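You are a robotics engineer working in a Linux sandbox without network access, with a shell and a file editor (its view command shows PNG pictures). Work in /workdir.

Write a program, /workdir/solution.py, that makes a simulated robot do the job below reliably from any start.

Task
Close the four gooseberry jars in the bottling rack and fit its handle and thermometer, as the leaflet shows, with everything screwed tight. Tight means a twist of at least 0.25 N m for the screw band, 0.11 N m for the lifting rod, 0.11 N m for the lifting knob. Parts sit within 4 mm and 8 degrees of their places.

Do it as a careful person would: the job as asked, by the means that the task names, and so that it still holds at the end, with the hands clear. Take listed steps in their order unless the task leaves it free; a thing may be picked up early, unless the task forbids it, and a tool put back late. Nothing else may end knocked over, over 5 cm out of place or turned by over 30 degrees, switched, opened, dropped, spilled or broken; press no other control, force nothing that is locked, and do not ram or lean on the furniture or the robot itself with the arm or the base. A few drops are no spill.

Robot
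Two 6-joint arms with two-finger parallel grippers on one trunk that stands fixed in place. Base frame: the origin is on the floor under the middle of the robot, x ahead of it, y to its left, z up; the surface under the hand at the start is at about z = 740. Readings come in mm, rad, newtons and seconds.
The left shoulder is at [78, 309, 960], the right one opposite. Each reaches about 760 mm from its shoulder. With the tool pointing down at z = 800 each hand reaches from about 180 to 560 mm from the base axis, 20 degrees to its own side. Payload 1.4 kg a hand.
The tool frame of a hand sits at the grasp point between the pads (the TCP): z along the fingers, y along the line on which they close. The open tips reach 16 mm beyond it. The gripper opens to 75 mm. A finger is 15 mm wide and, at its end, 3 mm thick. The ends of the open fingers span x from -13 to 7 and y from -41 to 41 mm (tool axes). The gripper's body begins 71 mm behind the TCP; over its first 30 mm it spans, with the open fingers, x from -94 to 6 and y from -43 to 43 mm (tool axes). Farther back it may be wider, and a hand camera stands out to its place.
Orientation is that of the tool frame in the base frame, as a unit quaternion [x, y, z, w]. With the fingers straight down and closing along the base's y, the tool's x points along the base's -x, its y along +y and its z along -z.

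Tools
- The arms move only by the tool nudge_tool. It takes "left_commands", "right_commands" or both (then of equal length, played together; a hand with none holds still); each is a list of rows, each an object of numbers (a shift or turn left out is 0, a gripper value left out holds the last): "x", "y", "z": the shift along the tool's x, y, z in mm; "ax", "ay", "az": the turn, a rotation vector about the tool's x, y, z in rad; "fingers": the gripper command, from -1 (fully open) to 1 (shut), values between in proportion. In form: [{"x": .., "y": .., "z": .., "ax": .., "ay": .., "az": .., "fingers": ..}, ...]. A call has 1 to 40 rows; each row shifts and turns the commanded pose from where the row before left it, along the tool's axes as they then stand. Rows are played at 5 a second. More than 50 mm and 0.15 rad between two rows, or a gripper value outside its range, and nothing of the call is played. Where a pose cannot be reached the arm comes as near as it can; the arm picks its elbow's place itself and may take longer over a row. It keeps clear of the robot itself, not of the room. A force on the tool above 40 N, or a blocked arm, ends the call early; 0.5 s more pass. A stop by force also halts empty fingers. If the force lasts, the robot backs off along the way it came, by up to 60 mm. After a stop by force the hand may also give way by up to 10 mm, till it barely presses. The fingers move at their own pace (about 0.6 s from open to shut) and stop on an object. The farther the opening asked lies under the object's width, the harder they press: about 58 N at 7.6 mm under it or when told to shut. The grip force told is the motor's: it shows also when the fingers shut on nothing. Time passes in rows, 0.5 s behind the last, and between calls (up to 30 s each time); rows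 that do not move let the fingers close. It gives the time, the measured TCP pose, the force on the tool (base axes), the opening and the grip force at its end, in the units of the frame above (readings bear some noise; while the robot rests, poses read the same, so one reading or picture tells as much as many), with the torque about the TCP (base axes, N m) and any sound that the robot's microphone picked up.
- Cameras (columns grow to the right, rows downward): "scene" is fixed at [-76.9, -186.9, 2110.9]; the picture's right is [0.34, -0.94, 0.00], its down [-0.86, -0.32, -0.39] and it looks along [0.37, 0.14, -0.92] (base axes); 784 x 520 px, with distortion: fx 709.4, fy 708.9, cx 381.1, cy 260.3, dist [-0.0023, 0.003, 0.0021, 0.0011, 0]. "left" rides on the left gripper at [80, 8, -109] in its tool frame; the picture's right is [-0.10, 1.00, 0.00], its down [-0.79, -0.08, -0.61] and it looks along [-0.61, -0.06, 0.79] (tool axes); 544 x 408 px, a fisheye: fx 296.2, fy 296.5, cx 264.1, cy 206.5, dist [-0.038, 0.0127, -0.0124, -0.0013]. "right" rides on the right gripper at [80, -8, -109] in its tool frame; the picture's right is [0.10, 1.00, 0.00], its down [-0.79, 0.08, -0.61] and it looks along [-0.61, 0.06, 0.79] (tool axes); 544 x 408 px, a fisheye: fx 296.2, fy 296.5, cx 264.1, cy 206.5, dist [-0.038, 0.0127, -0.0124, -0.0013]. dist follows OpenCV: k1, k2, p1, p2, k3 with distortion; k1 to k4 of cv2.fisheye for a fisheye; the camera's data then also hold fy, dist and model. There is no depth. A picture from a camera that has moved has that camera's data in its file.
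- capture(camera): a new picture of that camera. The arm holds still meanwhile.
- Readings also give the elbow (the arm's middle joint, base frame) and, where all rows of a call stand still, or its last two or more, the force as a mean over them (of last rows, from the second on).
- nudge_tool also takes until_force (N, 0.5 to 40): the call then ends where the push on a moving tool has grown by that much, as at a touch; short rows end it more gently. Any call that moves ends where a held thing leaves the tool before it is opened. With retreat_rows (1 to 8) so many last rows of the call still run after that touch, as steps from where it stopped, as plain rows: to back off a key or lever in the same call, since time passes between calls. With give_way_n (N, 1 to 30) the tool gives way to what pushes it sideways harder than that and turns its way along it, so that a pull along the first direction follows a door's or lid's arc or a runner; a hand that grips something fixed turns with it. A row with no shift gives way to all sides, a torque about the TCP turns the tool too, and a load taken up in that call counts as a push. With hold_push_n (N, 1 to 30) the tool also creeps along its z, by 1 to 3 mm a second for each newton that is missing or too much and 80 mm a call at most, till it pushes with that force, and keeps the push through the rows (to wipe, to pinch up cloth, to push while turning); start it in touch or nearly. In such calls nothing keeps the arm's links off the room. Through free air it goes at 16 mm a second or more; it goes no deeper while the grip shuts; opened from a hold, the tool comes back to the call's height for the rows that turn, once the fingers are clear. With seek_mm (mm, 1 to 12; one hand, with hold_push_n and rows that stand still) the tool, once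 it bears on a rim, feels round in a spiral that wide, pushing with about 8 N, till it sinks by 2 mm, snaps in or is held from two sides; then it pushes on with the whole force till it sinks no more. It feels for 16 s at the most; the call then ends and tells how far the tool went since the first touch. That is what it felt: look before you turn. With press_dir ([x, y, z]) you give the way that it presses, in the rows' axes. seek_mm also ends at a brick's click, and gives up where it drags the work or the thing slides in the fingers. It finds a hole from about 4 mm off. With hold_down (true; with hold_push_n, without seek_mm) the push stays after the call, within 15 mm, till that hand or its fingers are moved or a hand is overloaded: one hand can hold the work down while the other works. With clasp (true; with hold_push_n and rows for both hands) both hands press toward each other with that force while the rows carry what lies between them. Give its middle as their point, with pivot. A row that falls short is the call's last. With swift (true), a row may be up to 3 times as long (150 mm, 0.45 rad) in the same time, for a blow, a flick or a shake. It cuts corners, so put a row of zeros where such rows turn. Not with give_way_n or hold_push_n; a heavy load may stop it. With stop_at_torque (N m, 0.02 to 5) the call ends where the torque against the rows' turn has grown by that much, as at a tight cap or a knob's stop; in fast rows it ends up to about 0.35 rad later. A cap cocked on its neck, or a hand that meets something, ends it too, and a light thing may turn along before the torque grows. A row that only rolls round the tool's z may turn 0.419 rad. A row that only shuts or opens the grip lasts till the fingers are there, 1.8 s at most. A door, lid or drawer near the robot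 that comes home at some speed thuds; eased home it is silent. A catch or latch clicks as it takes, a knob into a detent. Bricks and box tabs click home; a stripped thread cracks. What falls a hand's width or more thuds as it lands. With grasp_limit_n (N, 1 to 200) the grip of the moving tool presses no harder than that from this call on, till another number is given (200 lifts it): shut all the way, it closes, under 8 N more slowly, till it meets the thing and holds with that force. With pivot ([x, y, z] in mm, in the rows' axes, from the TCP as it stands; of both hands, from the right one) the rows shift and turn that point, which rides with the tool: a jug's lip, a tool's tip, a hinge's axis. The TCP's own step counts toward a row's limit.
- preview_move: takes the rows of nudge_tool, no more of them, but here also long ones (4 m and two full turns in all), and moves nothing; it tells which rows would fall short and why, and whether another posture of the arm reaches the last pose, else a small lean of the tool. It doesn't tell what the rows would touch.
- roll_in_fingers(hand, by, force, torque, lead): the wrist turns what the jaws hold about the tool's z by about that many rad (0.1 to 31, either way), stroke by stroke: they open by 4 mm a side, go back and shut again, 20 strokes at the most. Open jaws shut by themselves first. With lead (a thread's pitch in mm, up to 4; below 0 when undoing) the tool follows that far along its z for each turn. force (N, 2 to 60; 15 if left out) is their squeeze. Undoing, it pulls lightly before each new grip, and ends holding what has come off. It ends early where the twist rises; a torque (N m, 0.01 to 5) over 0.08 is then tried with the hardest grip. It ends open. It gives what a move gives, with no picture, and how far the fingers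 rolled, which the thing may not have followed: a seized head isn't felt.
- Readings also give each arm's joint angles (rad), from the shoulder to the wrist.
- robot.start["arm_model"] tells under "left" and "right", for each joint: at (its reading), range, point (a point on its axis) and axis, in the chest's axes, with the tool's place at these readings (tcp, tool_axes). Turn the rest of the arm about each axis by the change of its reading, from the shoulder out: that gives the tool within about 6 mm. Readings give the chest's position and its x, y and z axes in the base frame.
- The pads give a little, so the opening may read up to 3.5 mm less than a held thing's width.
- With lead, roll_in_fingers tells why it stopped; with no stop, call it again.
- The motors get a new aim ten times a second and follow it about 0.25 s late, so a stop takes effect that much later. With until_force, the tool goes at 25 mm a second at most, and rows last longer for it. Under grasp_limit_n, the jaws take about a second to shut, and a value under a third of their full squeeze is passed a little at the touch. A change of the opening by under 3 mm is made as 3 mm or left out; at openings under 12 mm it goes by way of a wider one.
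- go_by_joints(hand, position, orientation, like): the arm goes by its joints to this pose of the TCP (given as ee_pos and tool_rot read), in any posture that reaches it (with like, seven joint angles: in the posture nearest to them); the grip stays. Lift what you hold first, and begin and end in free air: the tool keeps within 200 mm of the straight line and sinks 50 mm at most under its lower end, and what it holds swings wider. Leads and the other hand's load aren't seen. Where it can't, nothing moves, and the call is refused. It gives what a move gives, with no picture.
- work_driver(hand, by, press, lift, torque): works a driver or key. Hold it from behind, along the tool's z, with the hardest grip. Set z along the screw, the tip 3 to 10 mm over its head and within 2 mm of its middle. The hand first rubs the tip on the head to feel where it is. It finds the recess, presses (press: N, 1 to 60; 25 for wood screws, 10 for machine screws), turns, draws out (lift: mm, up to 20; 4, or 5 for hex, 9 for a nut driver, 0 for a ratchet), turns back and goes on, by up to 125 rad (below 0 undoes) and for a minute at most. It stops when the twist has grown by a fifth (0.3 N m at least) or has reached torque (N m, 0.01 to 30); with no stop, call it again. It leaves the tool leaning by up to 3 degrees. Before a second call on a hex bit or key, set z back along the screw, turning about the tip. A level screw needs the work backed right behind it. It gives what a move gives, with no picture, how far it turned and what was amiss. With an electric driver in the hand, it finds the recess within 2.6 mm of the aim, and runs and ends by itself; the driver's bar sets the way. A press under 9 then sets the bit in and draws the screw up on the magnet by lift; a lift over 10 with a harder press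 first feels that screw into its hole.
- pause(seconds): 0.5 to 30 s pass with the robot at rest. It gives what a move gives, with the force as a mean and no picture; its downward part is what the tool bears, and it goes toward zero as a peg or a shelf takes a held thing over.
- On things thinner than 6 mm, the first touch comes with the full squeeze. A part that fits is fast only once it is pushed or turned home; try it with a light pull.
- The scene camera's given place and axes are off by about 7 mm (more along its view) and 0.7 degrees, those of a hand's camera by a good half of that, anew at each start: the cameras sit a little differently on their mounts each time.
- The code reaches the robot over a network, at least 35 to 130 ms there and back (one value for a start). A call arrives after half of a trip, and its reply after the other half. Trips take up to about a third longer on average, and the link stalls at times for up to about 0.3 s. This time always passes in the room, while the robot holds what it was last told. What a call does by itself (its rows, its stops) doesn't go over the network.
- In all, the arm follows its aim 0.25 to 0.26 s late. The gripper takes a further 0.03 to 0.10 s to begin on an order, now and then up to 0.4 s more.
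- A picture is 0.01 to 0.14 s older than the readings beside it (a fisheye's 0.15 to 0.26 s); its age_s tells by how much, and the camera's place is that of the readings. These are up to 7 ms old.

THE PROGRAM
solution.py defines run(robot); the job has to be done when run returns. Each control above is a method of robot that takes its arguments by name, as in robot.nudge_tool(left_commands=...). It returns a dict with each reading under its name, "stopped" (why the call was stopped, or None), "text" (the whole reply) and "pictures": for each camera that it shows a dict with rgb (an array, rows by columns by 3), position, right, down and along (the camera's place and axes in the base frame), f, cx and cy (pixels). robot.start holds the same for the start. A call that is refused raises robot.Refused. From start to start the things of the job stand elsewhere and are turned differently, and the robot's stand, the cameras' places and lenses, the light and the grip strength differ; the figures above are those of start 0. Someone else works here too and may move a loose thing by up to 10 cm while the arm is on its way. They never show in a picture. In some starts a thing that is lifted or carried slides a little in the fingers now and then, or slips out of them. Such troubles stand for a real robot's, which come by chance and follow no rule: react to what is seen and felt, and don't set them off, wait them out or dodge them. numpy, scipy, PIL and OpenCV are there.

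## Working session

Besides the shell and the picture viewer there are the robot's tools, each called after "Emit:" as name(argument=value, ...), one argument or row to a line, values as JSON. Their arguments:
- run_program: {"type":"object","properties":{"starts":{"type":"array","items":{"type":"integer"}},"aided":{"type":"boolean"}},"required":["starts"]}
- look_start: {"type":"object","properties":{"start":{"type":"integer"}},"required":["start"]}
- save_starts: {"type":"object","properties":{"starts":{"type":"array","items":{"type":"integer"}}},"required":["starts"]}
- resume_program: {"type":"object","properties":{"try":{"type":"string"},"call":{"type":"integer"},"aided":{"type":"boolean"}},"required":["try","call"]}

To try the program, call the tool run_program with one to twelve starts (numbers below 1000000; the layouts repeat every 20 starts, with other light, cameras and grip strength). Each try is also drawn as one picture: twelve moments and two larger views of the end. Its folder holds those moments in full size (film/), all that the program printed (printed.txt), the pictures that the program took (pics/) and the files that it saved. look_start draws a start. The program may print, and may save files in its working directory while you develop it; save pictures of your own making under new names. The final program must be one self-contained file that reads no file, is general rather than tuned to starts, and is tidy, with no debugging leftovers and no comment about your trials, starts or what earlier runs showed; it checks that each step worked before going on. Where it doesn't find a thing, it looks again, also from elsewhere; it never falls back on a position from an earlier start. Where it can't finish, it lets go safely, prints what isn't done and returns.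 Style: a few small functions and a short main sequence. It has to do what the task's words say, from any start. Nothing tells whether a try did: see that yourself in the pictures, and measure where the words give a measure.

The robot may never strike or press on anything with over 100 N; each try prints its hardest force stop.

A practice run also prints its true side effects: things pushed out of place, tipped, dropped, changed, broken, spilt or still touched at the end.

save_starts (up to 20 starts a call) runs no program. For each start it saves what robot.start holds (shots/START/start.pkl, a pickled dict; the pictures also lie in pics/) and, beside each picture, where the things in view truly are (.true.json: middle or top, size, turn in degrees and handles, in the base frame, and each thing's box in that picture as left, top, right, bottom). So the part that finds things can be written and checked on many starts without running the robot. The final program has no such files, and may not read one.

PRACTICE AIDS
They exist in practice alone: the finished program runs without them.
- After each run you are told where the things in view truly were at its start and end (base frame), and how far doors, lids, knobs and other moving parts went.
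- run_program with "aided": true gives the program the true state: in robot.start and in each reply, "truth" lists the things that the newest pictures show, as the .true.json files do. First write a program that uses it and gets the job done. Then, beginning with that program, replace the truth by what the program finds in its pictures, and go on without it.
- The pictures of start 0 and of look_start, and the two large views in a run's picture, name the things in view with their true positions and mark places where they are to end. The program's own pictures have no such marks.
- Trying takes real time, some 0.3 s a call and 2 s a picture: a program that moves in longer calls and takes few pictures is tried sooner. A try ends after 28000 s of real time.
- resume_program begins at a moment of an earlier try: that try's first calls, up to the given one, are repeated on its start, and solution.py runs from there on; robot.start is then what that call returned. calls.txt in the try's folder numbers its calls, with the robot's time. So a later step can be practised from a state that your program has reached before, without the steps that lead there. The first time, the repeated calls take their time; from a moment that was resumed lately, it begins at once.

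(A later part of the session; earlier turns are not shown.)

```bash
cd /workdir; cat src/a_geo.py src/b_arm.py src/c_hand.py
```

```text
import copy
import functools
import itertools

import cv2
import numpy as np
from scipy.ndimage import maximum_filter
from scipy.optimize import least_squares
from scipy.spatial.transform import Rotation

TABLE = 740.0
BOARD = TABLE + 10
PUCK_TOP = BOARD + 12
UP = np.array([0.0, 0.0, 1.0])


class Trouble(Exception):
    """A step did not work."""


# ---------------------------------------------------------------- geometry

def unit(v):
    return v / (np.linalg.norm(v, axis=-1, keepdims=True) + 1e-12)


def turn(vector):
    """Rotation matrix of a rotation vector."""
    return cv2.Rodrigues(np.asarray(vector, float))[0]


def turn_of(matrix):
    """Rotation vector of a rotation matrix."""
    return Rotation.from_matrix(matrix[:3, :3]).as_rotvec()


def frame(place=(0, 0, 0), axes=np.eye(3)):
    """One pose or many, from places and axes."""
    pose = np.zeros(np.broadcast_shapes(np.shape(place)[:-1], np.shape(axes)[:-2]) + (4, 4))
    pose[..., :3, :3], pose[..., :3, 3], pose[..., 3, 3] = axes, place, 1
    return pose


def spin(degrees):
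    return turn([0, 0, np.radians(degrees)])


def carry(pose, points):
    return np.asarray(points, float) @ pose[:3, :3].T + pose[:3, 3]


def inverse(pose):
    return frame(-pose[:3, :3].T @ pose[:3, 3], pose[:3, :3].T)


def shifted(pose, by):
    return frame(pose[..., :3, 3] + by, pose[..., :3, :3])


def nudged(pose, step):
    """The pose shifted by step[:3] and turned about itself by step[3:], in base axes."""
    return frame(pose[:3, 3] + step[:3], turn(step[3:]) @ pose[:3, :3])


def gap(a, b):
    """The step that takes pose a to pose b."""
    return np.r_[b[:3, 3] - a[:3, 3], turn_of(b[:3, :3] @ a[:3, :3].T)]


def squared(axes):
    u, _, vt = np.linalg.svd(np.asarray(axes, float))
    return u @ vt


def heading(pose):
    return np.degrees(np.arctan2(pose[1, 0], pose[0, 0]))


def lean(pose):
    return np.degrees(np.arccos(np.clip(pose[2, 2], -1, 1)))


def wrapped(degrees, period=360):
    return (degrees + period / 2) % period - period / 2


def pointing(yaw, pitch=0.0):
    """Tool axes: fingers down, tipped forward by pitch, the whole turned by yaw (degrees)."""
    return spin(yaw) @ turn([0, -np.radians(pitch), 0]) @ np.diag([-1.0, 1.0, -1.0])


def compass(count, offset=0.0):
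    """Level unit vectors all round."""
    angles = np.radians(offset) + np.arange(count) * 2 * np.pi / count
    return np.c_[np.cos(angles), np.sin(angles), np.zeros(count)]


# ---------------------------------------------------------------- arms

JOINTS = [0, 1, 3, 4, 5, 6]
PLAY = np.radians([0.14, 0.02, 0.02, 0.02, 0.05, 0.02])
DRAG = np.array([1.5, 4, 2, 1.5, 1.5, 1.5]) * 1e-3
STILL = np.array([1.2, 1.5, 2.5, 4, 4, 4]) * 1e-3
ROW_KEYS = ("x", "y", "z", "ax", "ay", "az")
OPEN = 75.0
STRAIGHT, BENT = 0.48, 0.87  # the elbow's limit, and the angle under which the hand swings on after a move

# A chain's errors: joint offsets, the camera's seat, the joints' give under weight, a shift of the whole.
ERROR_MEAN = np.r_[np.radians([0, -1.35, 0, 0, 0, 0]), np.zeros(6), np.radians([0.08, 0.09, 0.52, 0.62]), np.zeros(3)]
ERROR_SPREAD = np.r_[np.radians([0.6, 0.6, 0.6, 3, 2, 2.7]), [0.3] * 3, np.radians([0.22] * 3),
                     np.radians([0.02, 0.03, 0.06, 0.08]), [6.0] * 3]
TIPS = np.array([3.0, 0, 10])


def turns(axis, angles):
    """Rotation matrices about one axis."""
    cross = np.cross(np.eye(3), axis)
    angles = np.asarray(angles)[..., None, None]
    return np.eye(3) + np.sin(angles) * cross + (1 - np.cos(angles)) * (cross @ cross)


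def angle_about(axis, a, b):
    return np.arctan2(np.cross(a, b) @ axis, (a * b).sum(-1) - (a @ axis) * (b @ axis))


def apply(matrices, vectors):
    return (matrices @ vectors[..., None])[..., 0]


class Chain:
    """An arm's kinematics, as read and as they truly are."""

    def __init__(self, start, side):
        model, chest = start["arm_model"][side], np.array(start["chest position"])
        self.rest = np.array(model["at"])[JOINTS]
        self.low, self.high = np.array(model["range"])[JOINTS].T
        self.low[2] = STRAIGHT
        self.points = np.array(model["point"])[JOINTS] + chest
        self.axes = unit(np.array(model["axis"])[JOINTS])
        self.tool = frame(model["tcp"] + chest, squared(np.transpose(model["tool_axes"])))
        self.seat = self.mount = inverse(self.tool) @ camera_pose(start["pictures"][side])
        self.wrist = self.points[4] + self.axes[4] * ((self.points[5] - self.points[4]) @ self.axes[4])
        self.errors = ERROR_MEAN.copy()

    def links(self, angles):
        """Tool poses, and each joint's place and axis, for one or many postures."""
        axes, origin = np.eye(3), np.zeros(3)
        places, lines = [], []
        for j, (point, axis) in enumerate(zip(self.points, self.axes)):
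            place = origin + axes @ point
            axes = axes @ turns(axis, angles[..., j] - self.rest[j])
            origin = place - axes @ point
            places.append(origin + axes @ point)
            lines.append(axes @ axis)
        return frame(origin, axes) @ self.tool, np.stack(places, -2), np.stack(lines, -2)

    def solve(self, poses):
        """Joint angles for one or many tool poses, and how far they keep from their ends (below 0: out of reach)."""
        moved = poses @ inverse(self.tool)
        base, shoulder, elbow, hinge = self.points[:4]
        first, side, fifth, sixth = self.axes[[0, 1, 4, 5]]
        wrist = apply(moved[..., :3, :3], self.wrist) + moved[..., :3, 3]
        swing = angle_about(first, self.wrist - base, wrist - base)
        back = turns(first, -swing)
        wrist, axes = apply(back, wrist - base) + base, back @ moved[..., :3, :3]
        sway = np.arcsin(np.clip((axes @ sixth) @ side, -1, 1)) - np.arcsin(sixth @ side)
        sway = sway * np.sign(np.cross(fifth, sixth) @ side)
        pitch = angle_about(side, turns(fifth, sway) @ sixth, axes @ sixth)
        roll = angle_about(sixth, fifth, (turns(fifth, -sway) @ turns(side, -pitch) @ axes) @ fifth)
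        span = wrist - turns(side, pitch) @ (self.wrist - hinge) - shoulder
        upper, fore = elbow - shoulder, hinge - elbow
        cosine = ((span * span).sum(-1) - upper @ upper - fore @ fore) / (2 * np.sqrt((upper @ upper) * (fore @ fore)))
        bend = np.arccos(np.clip(cosine, -1, 1)) - angle_about(side, upper, fore)
        lift = angle_about(side, upper + turns(side, bend) @ fore, span)
        angles = self.rest + np.stack([swing, lift, bend, pitch - lift - bend, sway, roll], -1)
        angles = wrapped(angles - (self.low + self.high) / 2, 2 * np.pi) + (self.low + self.high) / 2
        return angles, np.minimum(angles - self.low, self.high - angles).min(-1)

    def twist(self, angles, errors):
        """How far the joints truly stand from their readings."""
        tool, places, lines = self.links(angles)
        centres = np.concatenate([(places[..., 1:3, :] + places[..., 2:4, :]) / 2, places[..., 4:, :],
                                  (tool @ [-40, 0, -110, 1])[..., None, :3]], -2)
        weights = np.array([15, 14, 4.5, 4, 8]) * 1e-3
        twist = np.zeros(angles.shape) + errors[:6]
        for j in range(1, 5):
            lever = weights[j - 1:] @ (centres[..., j - 1:, :] - places[..., j:j + 1, :])
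            twist[..., j] += errors[11 + j] * (np.cross(UP, lever) * lines[..., j, :]).sum(-1)
        return twist

    def shift(self, errors):
        """The readings are about right where the hand works, whatever the joints' offsets."""
        return errors[16:] + self.tool[:3, 3] - self.links(self.rest + self.twist(self.rest, errors))[0][:3, 3]

    def true_tool(self, angles, errors=None):
        errors = self.errors if errors is None else errors
        return shifted(self.links(angles + self.twist(angles, errors))[0], self.shift(errors))

    def true_mount(self, errors=None):
        return nudged(frame(TIPS), (self.errors if errors is None else errors)[6:12]) @ shifted(self.seat, -TIPS)

    def readings_for(self, poses):
        """The joint readings at which the tool truly has these poses, and the room left to the joints' ends."""
        angles = self.solve(shifted(poses, -self.shift(self.errors)))[0]
        angles = angles - self.twist(angles, self.errors)
        reached = np.abs(self.true_tool(angles) - poses)[..., :3, 3].max(-1) < 1
        return angles, np.where(reached, self.solve(self.links(angles)[0])[1], -1)


def line(start, end, step=30.0, swing=6.0):
    """Poses along a straight move, at most step mm and swing degrees apart."""
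    whole = gap(start, end)
    count = int(max(np.linalg.norm(whole[:3]) / step, np.degrees(np.linalg.norm(whole[3:])) / swing)) + 1
    return np.array([nudged(start, whole * (i + 1) / count) for i in range(count)])


def grip_command(width):
    return float(np.clip(1 - 2 * width / OPEN, -1, 1))


class Arm:
    """One arm, moved and read in true poses. Its aim leads the joints by their sag and their drag."""

    def __init__(self, robot, side):
        self.robot, self.side, self.chain = robot, side, Chain(robot.start, side)
        self.angles, self.slack, self.sag, self.way = self.chain.rest, np.zeros(6), np.zeros(6), np.zeros(6)
        self.outward, self.tried = np.sign(self.chain.points[0, 1]), []
        self.load = self.hold = self.held = None
        self.note(robot.start)
        self.aim = self.read

    def note(self, reply):
        self.reply = reply
        self.width, self.force, self.torque, self.squeeze = (
            np.array(reply[f"{self.side}_{k}"]) for k in ("gripper_width", "contact_force", "ft_torque", "grasp_force"))
        self.note_pose(frame(reply[self.side + "_ee_pos"], Rotation.from_quat(reply[self.side + "_tool_rot"]).as_matrix()))

    def note_pose(self, read):
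        self.read = read
        self.pass_by(self.chain.solve(read)[0])

    def pass_by(self, angles):
        """Follow the play in the gears as the motors go to new angles."""
        self.slack = np.clip(self.slack - (angles - self.angles), -PLAY, PLAY)
        self.angles = angles

    @property
    def pose(self):
        return self.chain.true_tool(self.angles + self.slack)

    @property
    def holding(self):
        return bool(self.load) and self.width > 2.5

    def check_grip(self):
        if abs(self.width - self.hold.width) > 3:
            raise Trouble(f"the {self.load.kind.name} has slipped")

    def send(self, rows, **options):
        """Play rows; where the robot has moved the aim itself, take the aim anew from the readings."""
        self.note(self.robot.nudge_tool(**{self.side + "_commands": rows}, **options))
        halted = bool(self.reply["stopped"]) or "out of reach" in self.reply["text"]
        if halted or {"hold_push_n", "give_way_n"} & set(options):
            self.aim = self.read
        return not halted

    def rows_to(self, goals):
        rows = []
        for goal in goals:
            for pose in line(self.aim, goal, 49, 8.4):
                step = inverse(self.aim) @ pose
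                rows.append(dict(zip(ROW_KEYS, np.r_[step[:3, 3], turn_of(step)].tolist())))
                self.aim = pose
        return rows

    def follow_angles(self, postures, width=None, rest=0, **options):
        """Go through postures, a row each; False if the robot stopped short."""
        aims = []
        for last, posture in zip([self.angles + self.slack, *postures], postures):
            self.way = np.where(np.abs(posture - last) > STILL, np.sign(posture - last), self.way)
            aims.append(posture + self.sag + self.way * (DRAG + PLAY))
        elbows = np.minimum(np.vstack([self.angles, postures])[-8:, 2], BENT)
        rest += int(min(35 * np.ptp(elbows), 10)) if rest else 0
        rows = self.rows_to(self.chain.links(np.array(aims))[0]) + [{"x": 0.0} for _ in range(rest)]
        if width is not None:
            rows[0]["fingers"] = grip_command(width)
        for angles in postures[:-1] if np.abs(postures[-1] - self.angles).max() > 0.1 else ():
            self.pass_by(angles)
        return all(self.send(rows[i:i + 40], **options) for i in range(0, len(rows), 40))

    def postures(self, poses):
        angles, room = self.chain.readings_for(np.asarray(poses))
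        if room.min() < -0.02:
            raise Trouble(f"the {self.side} hand cannot reach {np.round(poses[-1][:3, 3])}")
        return angles

    def follow(self, poses, **options):
        return self.follow_angles(self.postures(poses), **options)

    def glide(self, pose, step=30.0, **options):
        """Move in a straight line."""
        return self.follow(line(self.pose, pose, step), **options)

    def swing_path(self, start, end):
        """Postures from one to another, easing in and out."""
        poses = self.chain.links(np.linspace(start, end, 5))[0]
        steps = np.array([gap(a, b) for a, b in zip(poses, poses[1:])])
        count = int(max(np.linalg.norm(steps[:, :3], axis=1).sum() / 36, np.linalg.norm(steps[:, 3:], axis=1).sum() / 0.115)) + 2
        pace = np.minimum(np.minimum(np.arange(count) + 0.6, count - 0.4 - np.arange(count)), 1.5)
        return start + np.cumsum(pace)[:, None] / pace.sum() * (end - start)

    def swing(self, pose, **options):
        """Move by the joints."""
        return self.follow_angles(self.swing_path(self.angles, self.postures([pose])[0]), **options)

    def trim(self):
        """In free air: learn the sag from how far the joints trail their aim."""
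        trail = self.chain.solve(self.aim)[0] - self.angles - self.slack - self.way * (DRAG + PLAY)
        self.sag = np.clip((self.sag + trail) / 2, -0.06, 0.06)

    def settle(self, pose, within=0.7, tries=5):
        """Correct the aim till the hand rests at a pose in free air; small errors of the wrist are left to the big joints."""
        for _ in range(tries):
            miss = gap(self.pose, pose)
            if np.linalg.norm(miss[:3]) < within and np.linalg.norm(miss[3:]) < 0.015:
                break
            self.trim()
            now = self.angles + self.slack
            tool, places, lines = self.chain.links(now)
            sweep = np.cross(lines, tool[:3, 3] - places).T
            move = self.postures([pose])[0] - now
            spared = np.where(np.abs(move[3:]) < 0.006, move[3:], 0)
            self.follow_angles([now + move + np.r_[np.linalg.solve(sweep[:, :3], sweep[:, 3:] @ spared), -spared]], rest=1)

    def lower(self, poses):
        """Go through poses in free air and correct the aim at each: joints that are on the move follow best."""
        for pose in poses:
            self.trim()
            self.glide(pose, step=7, rest=1)
        self.trim()

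    def shape(self, width=OPEN):
        """Points over the hand and what it holds."""
        return np.vstack([hand_shape(self.width), carry(self.held, self.load.kind.hull)]) if self.load else hand_shape(width)

    def grip(self, width, **options):
        """Set the fingers and wait for them."""
        self.send([{"fingers": grip_command(width)}, {"x": 0.0}], **options)

    def wait(self, seconds):
        self.note(self.robot.pause(seconds=seconds))

    def look(self):
        picture = self.robot.capture(camera=self.side)["pictures"][self.side]
        self.note_pose(camera_pose(picture) @ inverse(self.chain.mount))
        view = View(picture, self.chain, self.angles + self.slack)
        hide_hand(view, self.width)
        return view


# ---------------------------------------------------------------- the hand's shape

# Slices of a finger: z, the x of its slanted edge, its thickness. Its straight edge is at x = 6.
FINGER = np.array([[15.5, -4.2, 2.6], [8, -11.5, 4], [0, -19, 5.4], [-11, -29, 7.4], [-20, -37.5, 11.3], [-30, -47, 15.5],
                   [-40, -60, 19.7], [-52, -92, 23], [-66, -94, 24]])


def finger_slices(width, side):
    """Corners of each slice of one finger, in the tool's frame."""
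    return np.array([[[x, side * (width / 2 + y), z] for x in (6, back) for y in (0, thick)] for z, back, thick in FINGER])


def block(xs, ys, zs):
    return np.array(list(itertools.product(xs, ys, zs)), float)


def hand_shape(width):
    """Points over the fingers, the gripper's body, the camera and the wrist, in the tool's frame."""
    fingers = np.concatenate([finger_slices(width, side) for side in (-1, 1)]).reshape(-1, 2, 2, 3)
    between = [fingers[:, 0] + share * (fingers[:, 1] - fingers[:, 0]) for share in np.linspace(0, 1, 5)]
    camera = block(*[(-15, 0, 15)] * 3) @ turn([0, -0.66, 0]).T + [80, 0, -109]
    return np.vstack([np.reshape(between, (-1, 3)), block(range(-94, 7, 20), range(-50, 51, 20), [-64]),
                      camera + [0, 8, 0], camera - [0, 8, 0], block([25, 45], [-10, 10], [-112]),
                      block([-90, -44, 0], [-42, 0, 42], [-90, -120, -160, -200, -240])])


def hand_points(poses, shape):
    return shape @ np.swapaxes(poses[..., :3, :3], -1, -2) + poses[..., None, :3, 3]


def hide(view, points, margin):
    """Take the hull of some points out of the view's free pixels."""
    hull = cv2.convexHull(np.int32(np.round(view.pixels(points))))
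    cv2.fillConvexPoly(view.free, hull, 0)
    cv2.polylines(view.free, [hull], True, 0, 2 * margin)


def hide_hand(view, width):
    for side in (-1, 1):
        slices = carry(view.tool, finger_slices(width, side))
        for index in range(len(slices) - 1):
            hide(view, slices[index:index + 2].reshape(-1, 3), 3 + index // 2)
    for y in range(-50, 50, 20):
        hide(view, carry(view.tool, block([-94, 6], [y, y + 20], [-63, -80, -100, -130])), 6)


def finger_outline(eye):
    """The open fingers' silhouette."""
    corners = np.array([[6, 16, -31.6], [6, 7.4, -11], [6, 2.6, 15.5], [6, 0, 15.5], [-4.2, 0, 15.6], [-46, 0, -30]])
    sides = [(0, 1, 0, 10), (0, 1, 0, 14), (0, 0, 1, 3), (0, -1, 0, 4), (0, -1, 0, 24)]
    edges = [segment(*(corners[i:i + 2] + [0, OPEN / 2, 0]) * mirror, np.multiply(side[:3], mirror), BRIGHT, side[3])
             for mirror in ([1, 1, 1], [1, -1, 1]) for i, side in enumerate(sides)]
    return sum(edges[1:], edges[0])


def seat_camera(chain, views):
    """Work out how the camera sits on the hand from where the fingers show in all its views."""
    view = copy.copy(views[0])
    view.rgb, view.pose, view.free = np.median([v.rgb for v in views], 0), chain.mount, np.ones_like(view.free)
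    edges, shifts = finger_outline(None), block(*[range(-16, 17, 2)] * 3)
    moved, normals = view.pixels(edges.points + shifts[:, None]), edges.drawn(view, np.eye(4))[1]
    steps = step_sizes(view.colours(moved + 2 * normals) - view.colours(moved - 2 * normals), edges.change)
    start = frame(shifts[np.tanh(steps / 40).mean(1).argmax()])
    fit = fit_pose([view], start, finger_outline, [4, 4, 4, 0.3, 0.3, 0.3], (6, 4, 3, 2, 2), pivot=view.eye)
    if fit.share < 0.5:
        raise Trouble("a camera does not see its fingers")
    chain.seat = inverse(fit.pose) @ chain.mount
```

```bash
cd /workdir; cat src/c_view.py src/d_rack.py src/e_parts.py
```

```text
# ---------------------------------------------------------------- pictures

BRIGHT = np.array([1, 1, 1.0]) / 3
WARM = np.array([1, 0, -1.0]) / 2


def camera_pose(picture):
    return frame(picture["position"], squared(np.transpose([picture[k] for k in ("right", "down", "along")])))


class View:
    """A hand camera's picture with its lens, its pose and the pixels that the hand leaves free."""

    def __init__(self, picture, chain, angles):
        self.chain, self.angles, self.dist = chain, angles, picture["dist"]
        self.focal = np.array([picture["f"], picture["fy"]])
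        self.centre = np.array([picture["cx"], picture["cy"]])
        self.rgb = cv2.GaussianBlur(np.float32(picture["rgb"]), (0, 0), 0.6)
        rows, columns = np.indices(self.rgb.shape[:2])
        self.free = np.uint8(np.hypot(columns - self.centre[0], rows - self.centre[1]) < 0.98 * self.focal[0])
        self.place()

    def place(self):
        """Take the pose from the arm's errors as they are known now."""
        self.tool = self.chain.true_tool(self.angles)
        self.pose = self.tool @ self.chain.true_mount()

    @property
    def eye(self):
        return self.pose[:3, 3]

    def grain(self):
        return grain(self.rgb, 1) * self.free[..., None]

    def green(self):
        return cv2.GaussianBlur(np.float32(greenness(self, np.indices(self.free.shape)[::-1].transpose(1, 2, 0))), (0, 0), 1.5) * self.free

    def bend(self, angle):
        """The fisheye's factor on an angle."""
        return np.polyval([*self.dist[::-1], 1], angle * angle)

    def pixels(self, points):
        local = (np.asarray(points, float) - self.eye) @ self.pose[:3, :3]
        off = np.hypot(local[..., 0], local[..., 1]) + 1e-9
        angle = np.minimum(np.arctan2(off, local[..., 2]), 1.3)
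        return local[..., :2] * (angle * self.bend(angle) / off)[..., None] * self.focal + self.centre

    def rays(self, pixels):
        flat = (np.asarray(pixels, float) - self.centre) / self.focal
        angle = seen = np.linalg.norm(flat, axis=-1, keepdims=True)
        for _ in range(8):
            angle = np.minimum(seen / self.bend(angle), 1.3)
        return np.concatenate([unit(flat) * np.sin(angle), np.cos(angle)], -1) @ self.pose[:3, :3].T

    def ground(self, pixels, height):
        rays = self.rays(pixels)
        return self.eye + rays * (height - self.eye[2]) / rays[..., 2:]

    def shows(self, pixels):
        return sample(self.free, pixels, cv2.INTER_NEAREST) > 0

    def colours(self, pixels):
        return sample(self.rgb, pixels)


def sample(image, pixels, method=cv2.INTER_LINEAR):
    pixels = np.float32(pixels)
    flat = pixels.reshape(-1, 2)
    grid = np.resize(flat, (len(flat) // 1024 + 1, 1024, 2))
    values = cv2.remap(image, grid, None, method).reshape(-1, *image.shape[2:])
    return values[:len(flat)].reshape(pixels.shape[:-1] + image.shape[2:])


class Edges:
    """Points on a thing's visible edges, in its own frame.

    Each has the edge's direction, a direction that leads across it, and the change of colour that way
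    (zeros where any change will do)."""

    def __init__(self, points, along, across, change):
        self.points = np.reshape(points, (-1, 3)).astype(float)
        self.along, self.across, self.change = (np.broadcast_to(a, self.points.shape) for a in (along, across, change))

    def fields(self):
        return self.points, self.along, self.across, self.change

    def __getitem__(self, chosen):
        return Edges(*(a[chosen] for a in self.fields()))

    def __add__(self, other):
        return Edges(*(np.vstack(pair) for pair in zip(self.fields(), other.fields())))

    def moved(self, by):
        return Edges(self.points + by, *self.fields()[1:])

    def drawn(self, view, pose):
        """Pixels and unit normals in a view."""
        pixels, along, across = view.pixels(carry(pose, [self.points, self.points + 0.3 * self.along,
                                                         self.points + 0.3 * self.across]))
        normals = unit((along - pixels)[:, ::-1] * [1, -1])
        return pixels, normals * np.where(((across - pixels) * normals).sum(1) < 0, -1, 1)[:, None]


def segment(start, end, across, change, count):
    shares = (np.arange(count)[:, None] + 0.5) / count
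    return Edges(start + shares * (end - start), unit(end - start), across, change)


def step_sizes(steps, change):
    """How much of the expected change there is in some steps of colour."""
    return np.where(change.any(-1), np.einsum("...i,...i", steps, change), np.sqrt(np.einsum("...i,...i", steps, steps) / 3))


def steps_across(view, pixels, normals, change, reach):
    """For each edge point, the size of the colour step at half-pixel offsets along its normal."""
    offsets = np.arange(-reach - 1, reach + 1.01, 0.5)
    line = pixels[:, None] + offsets[:, None] * normals[:, None]
    sideways = (normals[:, ::-1] * [1, -1])[:, None]
    profile = sum(view.colours(line + k * sideways) for k in (-1, 0, 1)) / 3
    sizes = step_sizes(profile[:, 2:] - profile[:, :-2], change[:, None])
    return offsets[1:-1], sizes * view.shows(line[:, 1:-1])


def find_edges(view, pose, edges, reach):
    """The edges that the view can show, where it has them, their normals and their strength."""
    pixels, normals = edges.drawn(view, pose)
    shown = view.shows(pixels)
    edges, pixels, normals = edges[shown], pixels[shown], normals[shown]
    offsets, sizes = steps_across(view, pixels, normals, edges.change, reach)
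    left, middle, right = sizes[:, :-2], sizes[:, 1:-1], sizes[:, 2:]
    peaks = middle * ((middle >= left) & (middle >= right))
    best = np.argmax(np.sqrt(np.maximum(peaks, 0)) * np.exp(-0.5 * (offsets[1:-1] / reach) ** 2), 1)
    a, b, c, strength = (v[np.arange(len(best)), best] for v in (left, middle, right, peaks))
    offset = offsets[best + 1] + 0.5 * np.clip(0.5 * (a - c) / np.minimum(a - 2 * b + c, -1e-6), -1, 1)
    return edges, pixels + offset[:, None] * normals, normals, np.clip((strength - 1.5) / 4, 0, 1)


class Fit:
    """A pose fitted to edges, with the share of them that it meets and its information matrix."""

    def __init__(self, pose, share, count, information):
        self.pose, self.share, self.count, self.information = pose, share, count, information


def fit_pose(views, pose, outline, spread, reaches=(6, 4, 3, 2, 2), pivot=(0, 0, 0)):
    """Move a pose till the outline lies on the views' edges; spread is its prior about the pivot (mm and degrees, base axes)."""
    prior = pose = pose @ frame(pivot)
    stiffness = 1 / (np.r_[spread[:3], np.radians(spread[3:])] + 1e-6) ** 2
    probes = np.diag([0.1, 0.1, 0.1, 0.002, 0.002, 0.002])
    back = inverse(frame(pivot))
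    for reach in reaches:
        found = [(v, *find_edges(v, pose @ back, outline(carry(inverse(pose @ back), v.eye)), reach)) for v in views]
        trust = np.concatenate([f[4] for f in found])

        def misses(at):
            return np.concatenate([((v.pixels(carry(at @ back, e.points)) - px) * n).sum(1) for v, e, px, n, _ in found])

        miss = misses(pose)
        slope = np.array([(misses(nudged(pose, p)) - miss) / p.sum() for p in probes])
        for _ in range(3):
            weights = trust / (1 + (miss / (0.25 * reach + 0.1)) ** 2) ** 2
            information = (slope * weights) @ slope.T
            step = np.linalg.solve(information + np.diag(stiffness), stiffness * gap(pose, prior) - slope @ (weights * miss))
            pose = nudged(pose, step)
            miss = misses(pose)
    met = trust * (np.abs(miss) < 0.8)
    return Fit(pose @ back, met.sum() / max(len(met), 1), met.sum(), information)


# ---------------------------------------------------------------- the rack

POCKETS = 47.25 * np.array([[1, -1, 0], [1, 1, 0], [-1, -1, 0], [-1, 1, 0]])
SLEEVE = np.array([75.4, 0, 0])
PLATE, RIM = 6.3, 27.9


def circle(centre, radius, change, count=32):
    out = compass(count)
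    return Edges(centre + radius * out, np.cross(UP, out), out, change)


def hexagon(centre, apothem, change, count=6):
    out = np.repeat(compass(6, 30), count, 0)
    along = np.cross(UP, out)
    spots = np.tile(np.linspace(-0.42, 0.42, count), 6)[:, None] * apothem
    return Edges(centre + apothem * out + spots * along, along, out, change)


def facing(edges, eye):
    return (unit(eye - edges.points) * edges.across).sum(1)


def rack_outline(eye, filled=()):
    """The pockets' rims and the plate's far sides, less what the pockets, the sleeve and jars in them hide.

    With jars in, the feet of the near sides make up for what is hidden."""
    out = np.repeat(compass(4), 20, 0)
    along = np.cross(UP, out)
    plate = Edges(out * [89.75, 87.75, 0] + np.tile(np.linspace(-62, 62, 20), 4)[:, None] * along + PLATE * UP, along, out, WARM)
    edges = plate[facing(plate, eye) < 0]
    if filled:
        edges += plate[facing(plate, eye) > 0].moved(-PLATE * UP)
    for index, pocket in enumerate(POCKETS):
        outer, inner = hexagon(pocket + RIM * UP, 30.15, -BRIGHT), hexagon(pocket + RIM * UP, 26.95, BRIGHT)
        edges += outer[facing(outer, eye) > 0.15]
        foot = hexagon(pocket + PLATE * UP, 30.15, BRIGHT)
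        edges += foot[facing(foot, eye) > 0.15] if index in filled else inner[facing(inner, eye) < -0.15]
    sight = unit(eye - edges.points)
    heights = np.arange(9, 100, 3.0)
    passing = edges.points[:, None] + sight[:, None] * ((heights - edges.points[:, 2:]) / sight[:, 2:])[..., None]
    blocked = (np.linalg.norm((passing - SLEEVE)[..., :2], axis=2) < 12) & (heights < 52)
    for index, pocket in enumerate(POCKETS):
        inside = ((passing - pocket) @ compass(6, 30).T).max(2)
        blocked |= (inside < (30 if filled else 32)) & (heights < RIM) | (inside < 28) & (index in filled)
    return edges[~(blocked & (heights > edges.points[:, 2:] + 1.5)).any(1)]


def blueness(rgb):
    return (rgb[..., 2] - rgb[..., 0]) / (rgb[..., 2] + rgb[..., 0] + 20)


def table_grid(step, height, near=(450, 0), half=(300, 650)):
    x, y = np.meshgrid(*(np.arange(c - h, c + h + 1e-6, step) for c, h in zip(near[:2], half)), indexing="ij")
    return np.stack([x, y, np.full(x.shape, float(height))], -1)


def disc_mean(image, radius):
    kernel = np.float32(np.hypot(*np.ogrid[-int(radius):int(radius) + 1, -int(radius):int(radius) + 1]) <= radius)
    return cv2.filter2D(np.float32(image), -1, kernel / kernel.sum())


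def rack_guess(view):
    """The place on the table that is bluest against its surroundings, and how plainly."""
    grid = table_grid(4, TABLE + 14, (460, 0), (220, 400))
    pixels = view.pixels(grid)
    blue = blueness(view.colours(pixels))
    blue = np.minimum(np.where(view.shows(pixels), blue, np.median(blue[view.shows(pixels)])), 0.2)
    inner = disc_mean(blue, 22)
    score = inner - (disc_mean(blue, 34) * 34 ** 2 - disc_mean(blue, 27) * 27 ** 2) / (34 ** 2 - 27 ** 2)
    score += disc_mean(blue > 0.1, 22) / 4
    return score.max(), frame([*grid.reshape(-1, 3)[score.argmax(), :2], TABLE])


def edge_score(view, pose, edges, shifts, reach):
    """How well the edges are met when their picture is shifted by each of some pixel offsets."""
    pixels, normals = edges.drawn(view, pose)
    moved = pixels + shifts[:, None]
    steps = step_sizes(view.colours(moved + reach * normals) - view.colours(moved - reach * normals), edges.change)
    return (np.tanh(steps / 15) * view.shows(moved)).mean(1)


def spot_rack(view, guess, doubt, yaws=(0,), scales=(1,), outline=rack_outline):
    """The rack's pose as one view has it; the guess may be off by doubt pixels."""
    loose = [30, 30, 30, 6, 6, 6]
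    shifts = table_grid(2, 0, (0, 0), (doubt, doubt))[..., :2].reshape(-1, 2)
    trials = []
    for yaw in yaws:
        for scale in scales:
            pose = frame(view.eye + scale * (guess[:3, 3] - view.eye), spin(yaw) @ guess[:3, :3])
            scores = edge_score(view, pose, outline(carry(inverse(pose), view.eye)), shifts, 1.5)
            ray = view.rays(view.pixels(pose[:3, 3]) + shifts[scores.argmax()])
            swing = turn(np.cross(unit(pose[:3, 3] - view.eye), ray))
            trials.append((scores.max(), frame(view.eye + swing @ (pose[:3, 3] - view.eye), swing @ pose[:3, :3])))
    trials.sort(key=lambda trial: -trial[0])
    fits = [fit_pose([view], pose, outline, loose, (6, 5, 4, 3, 2, 2)) for _, pose in trials[:3]]
    return max(fits, key=lambda fit: fit.count)


# ---------------------------------------------------------------- calibration

class Sighting:
    """The rack's pose in a hand camera's frame, with the joint angles at the time."""

    def __init__(self, view, fit):
        self.angles, self.local = view.angles, inverse(view.pose) @ fit.pose
        noise = np.linalg.inv(fit.information * 4 + 1e-6 * np.eye(6)) + np.diag(np.r_[[0.3] * 3, np.radians([0.07] * 3)] ** 2)
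        self.whiten = np.linalg.cholesky(np.linalg.inv(noise)).T


def calibrate(sightings, rack):
    """Set the chains' errors so that all sightings (a list for each chain) show one level rack; returns its pose."""
    def unpack(x):
        return frame([x[0], x[1], TABLE], spin(x[2])), ERROR_MEAN + ERROR_SPREAD * x[3:].reshape(len(sightings), -1)

    def misses(x):
        rack, errors = unpack(x)
        result = [x[3:]]
        for (chain, seen), error in zip(sightings.items(), errors):
            racks = chain.true_tool(np.array([s.angles for s in seen]), error) @ chain.true_mount(error) @ [s.local for s in seen]
            steps = np.c_[racks[:, :3, 3] - rack[:3, 3], Rotation.from_matrix(racks[:, :3, :3] @ rack[:3, :3].T).as_rotvec()]
            steps = apply(np.array([s.whiten for s in seen]), steps)
            result.append((steps / (1 + (steps ** 2).sum(1, keepdims=True) / 15) ** 0.3).ravel())
        return np.concatenate(result)

    guess = np.r_[rack[:2, 3], heading(rack), np.ravel([(chain.errors - ERROR_MEAN) / ERROR_SPREAD for chain in sightings])]
    rack, errors = unpack(least_squares(misses, guess, ftol=1e-4, max_nfev=20).x)
    for chain, error in zip(sightings, errors):
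        chain.errors = error
    return rack


def aimed(arm, target, axes, distance, above=-16.0):
    """The tool pose with these axes whose camera sees a point at that distance, so many degrees off its middle."""
    mount = arm.chain.true_mount()
    sight = mount[:3, :3] @ [0, np.sin(np.radians(above)), np.cos(np.radians(above))]
    return frame(target - apply(axes, mount[:3, 3] + distance * sight), axes)


def bearing(arm, place):
    return np.degrees(np.arctan2(*(place[:2] - arm.chain.points[0, :2])[::-1]))


def rack_stations(arm, rack, floor):
    """Reachable poses over the floor height that see the rack from many sides, the most unlike ones first."""
    poses = []
    for tip, roll, sway, distance in itertools.product(range(-30, 41, 10), range(-100, 101, 20), (-20, 0, 20), range(220, 421, 40)):
        axes = spin(bearing(arm, rack[:3, 3])) @ turn(np.radians([sway, -tip, 0])) @ pointing(roll)
        poses.append(aimed(arm, rack[:3, 3] + 15 * UP, axes, distance, -20))
    poses = np.array(poses)
    angles, room = arm.chain.readings_for(poses)
    sight = rack[:3, 3] - (poses @ arm.chain.mount)[:, :3, 3]
    good = (room > 0.15) & (hand_points(poses, hand_shape(OPEN))[..., 2].min(1) > floor) & (unit(sight)[:, 2] < -0.7) & (poses[:, 0, 3] < 560)
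    poses, angles, cost = poses[good], angles[good], np.linalg.norm(sight[good], axis=1) / 150
    chosen = [np.argmin(cost + np.abs(angles[:, 5]) + np.abs(angles[:, 4] - np.pi / 2))]
    while len(chosen) < min(12, len(poses)):
        apart = np.linalg.norm((angles[:, None] - angles[chosen]) * [2, 1.5, 1.5, 1.5, 1.5, 0.7], axis=2).min(1)
        chosen.append(np.argmax(apart - 0.5 * cost))
    return poses[chosen]


def sight_rack(view, guess, *search):
    """A list with the view's sighting of the rack, if it has a good one."""
    fit = spot_rack(view, guess, *search)
    return [Sighting(view, fit)] if fit.share > 0.6 and fit.count > 60 else []


def first_sighting(views):
    """Find the rack in the views that show most of it."""
    for (_, guess), view in sorted(((rack_guess(view), view) for view in views), key=lambda pair: -pair[0][0]):
        for seen in sight_rack(view, guess, 30, range(-40, 41, 5), (0.96, 1.04)):
            return seen, view.pose @ seen.local
    raise Trouble("the rack is not to be seen")


def learn_arm(arm, views, sightings):
    """Work out the arm's errors from its views and from looks at the rack in many postures; returns the rack's pose."""
    seat_camera(arm.chain, views)
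    for view in views:
        view.place()
    first, rack = first_sighting(views)
    seen = sightings[arm.chain] = [first]
    rack = calibrate(sightings, rack)
    for pose in rack_stations(arm, rack, TABLE + 185):
        if len(seen) < 9 and arm.chain.readings_for(pose)[1] > 0.03 and arm.swing(pose, rest=2):
            views.append(arm.look())
            seen += sight_rack(views[-1], rack, 16 if len(seen) > 2 else 36, (0,) if len(seen) > 2 else (-4, 0, 4))
            rack = calibrate(sightings, rack)
    if len(seen) < 5:
        raise Trouble(f"the {arm.side} camera does not find the rack")
    for view in views:
        view.place()
        if not any(view.angles is s.angles for s in seen) and view.shows(view.pixels(carry(rack, POCKETS))).all():
            seen += sight_rack(view, rack, 8)
    return calibrate(sightings, rack)


# ---------------------------------------------------------------- the parts' shapes

ANY = np.zeros(3)
RED = np.array([1, -1, 0.0]) / 1.4


class Kind:
    """A part as a stack of cylinders (radius, bottom, top), with its tint against wood and other marked edges.

    Above the height smooth the stack stands for a rounded shape, of which only the silhouette shows.
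    It may be found with any of its leans (degrees); rests tells at which leans it may be let go, and how it then settles."""

    def __init__(self, name, stack, **traits):
        self.name, self.stack = name, np.array(stack, float)
        self.tint, self.marks, self.smooth, self.rests = ANY, None, np.inf, {0: 0}
        vars(self).update(traits, bulk=np.array(traits.get("bulk", stack), float))
        self.hull = np.vstack([radius * compass(12) + z * UP for radius, *ends in self.bulk for z in ends])
        self.size = len(self.outline(np.array([100, 0, 200])).points)

    def crosses(self, points, rays):
        """Whether rays from points run into the stack."""
        radius, bottom, top = self.stack.T[:, :, None]
        square, half = (rays[:, :2] ** 2).sum(1) + 1e-9, (points * rays)[:, :2].sum(1)
        root = half ** 2 - square * ((points[:, :2] ** 2).sum(1) - (radius - 0.1) ** 2)
        side = (-half + np.sqrt(np.maximum(root, 0)) * [[[-1]], [[1]]]) / square
        ends = (np.array([bottom + 0.1, top - 0.1]) - points[:, 2]) / (rays[:, 2] + 1e-9)
        return (np.minimum(side[1], ends.max(0)) > np.maximum(np.maximum(side[0], ends.min(0)), 0) + 1e-6).any(0)

    def outline(self, eye):
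        """The edges that show from an eye (in the part's frame)."""
        rows = []
        for radius, bottom, top in self.stack:
            out = compass(int(radius * 1.6) + 8)
            rows += [np.hstack([radius * out + z * UP, np.cross(UP, out), out + up * UP]) for z, up in ((bottom, -1), (top, 1))]
            graze = np.arccos(min(radius / (np.hypot(*eye[:2]) + 1e-9), 1))
            for angle in np.arctan2(eye[1], eye[0]) + np.array([-graze, graze]):
                out = np.array([np.cos(angle), np.sin(angle), 0])
                rows += [np.r_[radius * out + z * UP, UP, out] for z in np.arange(bottom + 2, top - 1, 4 / np.sin(graze + 0.01))]
        points, along, across = np.split(np.vstack(rows), 3, 1)
        sight = unit(eye - points)
        outer = ~self.crosses(points, -sight)
        edges = Edges(points, along, across, -self.tint * outer[:, None])
        edges = edges[~self.crosses(points, sight) & (outer | (points[:, 2] < self.smooth))]
        return edges + self.marks(eye) if self.marks else edges


def opening(radius, height, change, side=1):
    """Marks for a hole in a part's top (side 1) or bottom (side -1)."""
    edges = circle(height * UP, radius, change, int(radius * 1.6) + 8)
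    return lambda eye: edges[:None if side * (eye[2] - height) > 15 else 0]


def flats(eye):
    """Marks for the jar's six sides."""
    edges = hexagon(0 * UP, 26, ANY) + hexagon(48 * UP, 26, ANY)
    edges = edges[facing(edges, eye) > 0]
    out = np.repeat(compass(6), 8, 0)
    corners = Edges(30 * out + np.tile(np.linspace(4, 44, 8), 6)[:, None] * UP, UP, np.cross(UP, out), ANY)
    return edges + corners[(unit(eye * [1, 1, 0]) * out).sum(1) > -0.45]


def neck(eye):
    """Marks for the jar's neck, and for its contents, which show through the glass only from the side."""
    aside, steep = unit(np.cross(UP, eye)), unit(eye - 30 * UP)[2]
    lines = [(21.8, 55, 68, 4)] + [(22.2, 4, 40, 9)] * int(abs(steep) < 0.75)
    sides = [segment(radius * out + low * UP, radius * out + high * UP, out, ANY, count)
             for radius, low, high, count in lines for out in (aside, -aside)]
    base = circle(4 * UP, 22, ANY, 40)
    return sum(sides, circle(68.8 * UP, 21.6, ANY, 44) + base[(steep < 0.6) & ((eye[2] < 0) | (base.points[:, :2] @ eye[:2] > 0))])


JAR = Kind("jar", [(22, 47.6, 48), (12.8, 48, 61.1)], tint=-RED, marks=neck, bulk=[(28, 0, 48), (21.7, 48, 73)],
           count=4, middle=30, leans=(0, 14, 90, 110), rests={0: 0, 90: 90})
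RING = Kind("ring", [(21.9, 0, 3.5)], tint=RED, marks=opening(16.7, 3.5, RED), count=4, middle=2, leans=(0, 25))
LID = Kind("lid", [(20.9, 7.3, 11.2), (11.6, 11.2, 20.8)], tint=-RED, bulk=[(12.5, 0, 7), (21.5, 7, 11), (12, 11, 22)],
           count=4, middle=12, leans=(0, 25))
BAND = Kind("band", [(25.5, 0, 19.5)], marks=opening(14.7, 20.5, BRIGHT), count=4, middle=15, leans=(0, 15))
THERMOMETER = Kind("thermometer", [(6.85, 0, 124.3), (8.1, 124.3, 141.4)], count=1, middle=133, leans=(0,),
                   rests={90: 90})
ROD = Kind("rod", [(7.9, 0, 14.5), (6, 14.5, 87), (9.85, 87, 109), (3.7, 109, 120.8)], count=1, middle=112, leans=(0,),
           rests={0: 0, 90: 90})
KNOB = Kind("knob", [(10.6, 0, 16), (18.4, 16, 28), (15, 28.3, 30), (11, 28.3, 31.6), (6, 28.3, 33)], smooth=28.1,
            marks=opening(4.2, 0, BRIGHT, -1), count=1, middle=20, leans=(0, 180, 90, 62), rests={0: 0, 90: 90, 105: 90})
KINDS = (JAR, RING, LID, BAND, THERMOMETER, ROD, KNOB)

FLATS = Kind("flats", [(22, 3, 47.5)], marks=flats)
HOLDER = Kind("holder", [(17, 0, 31)], middle=15)
PUCK = Kind("puck", [(19.5, -12, 0), (16, 0, 4)], middle=0)
POCKET = Kind("pocket", [(33, 0, RIM)], middle=14)
TUBE = Kind("sleeve", [(10, 6, 50)], marks=opening(7, 50, BRIGHT), middle=50)
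STUD = Kind("stud", [(8, 6, 19.5), (3.7, 19.5, 33)], middle=33)
```

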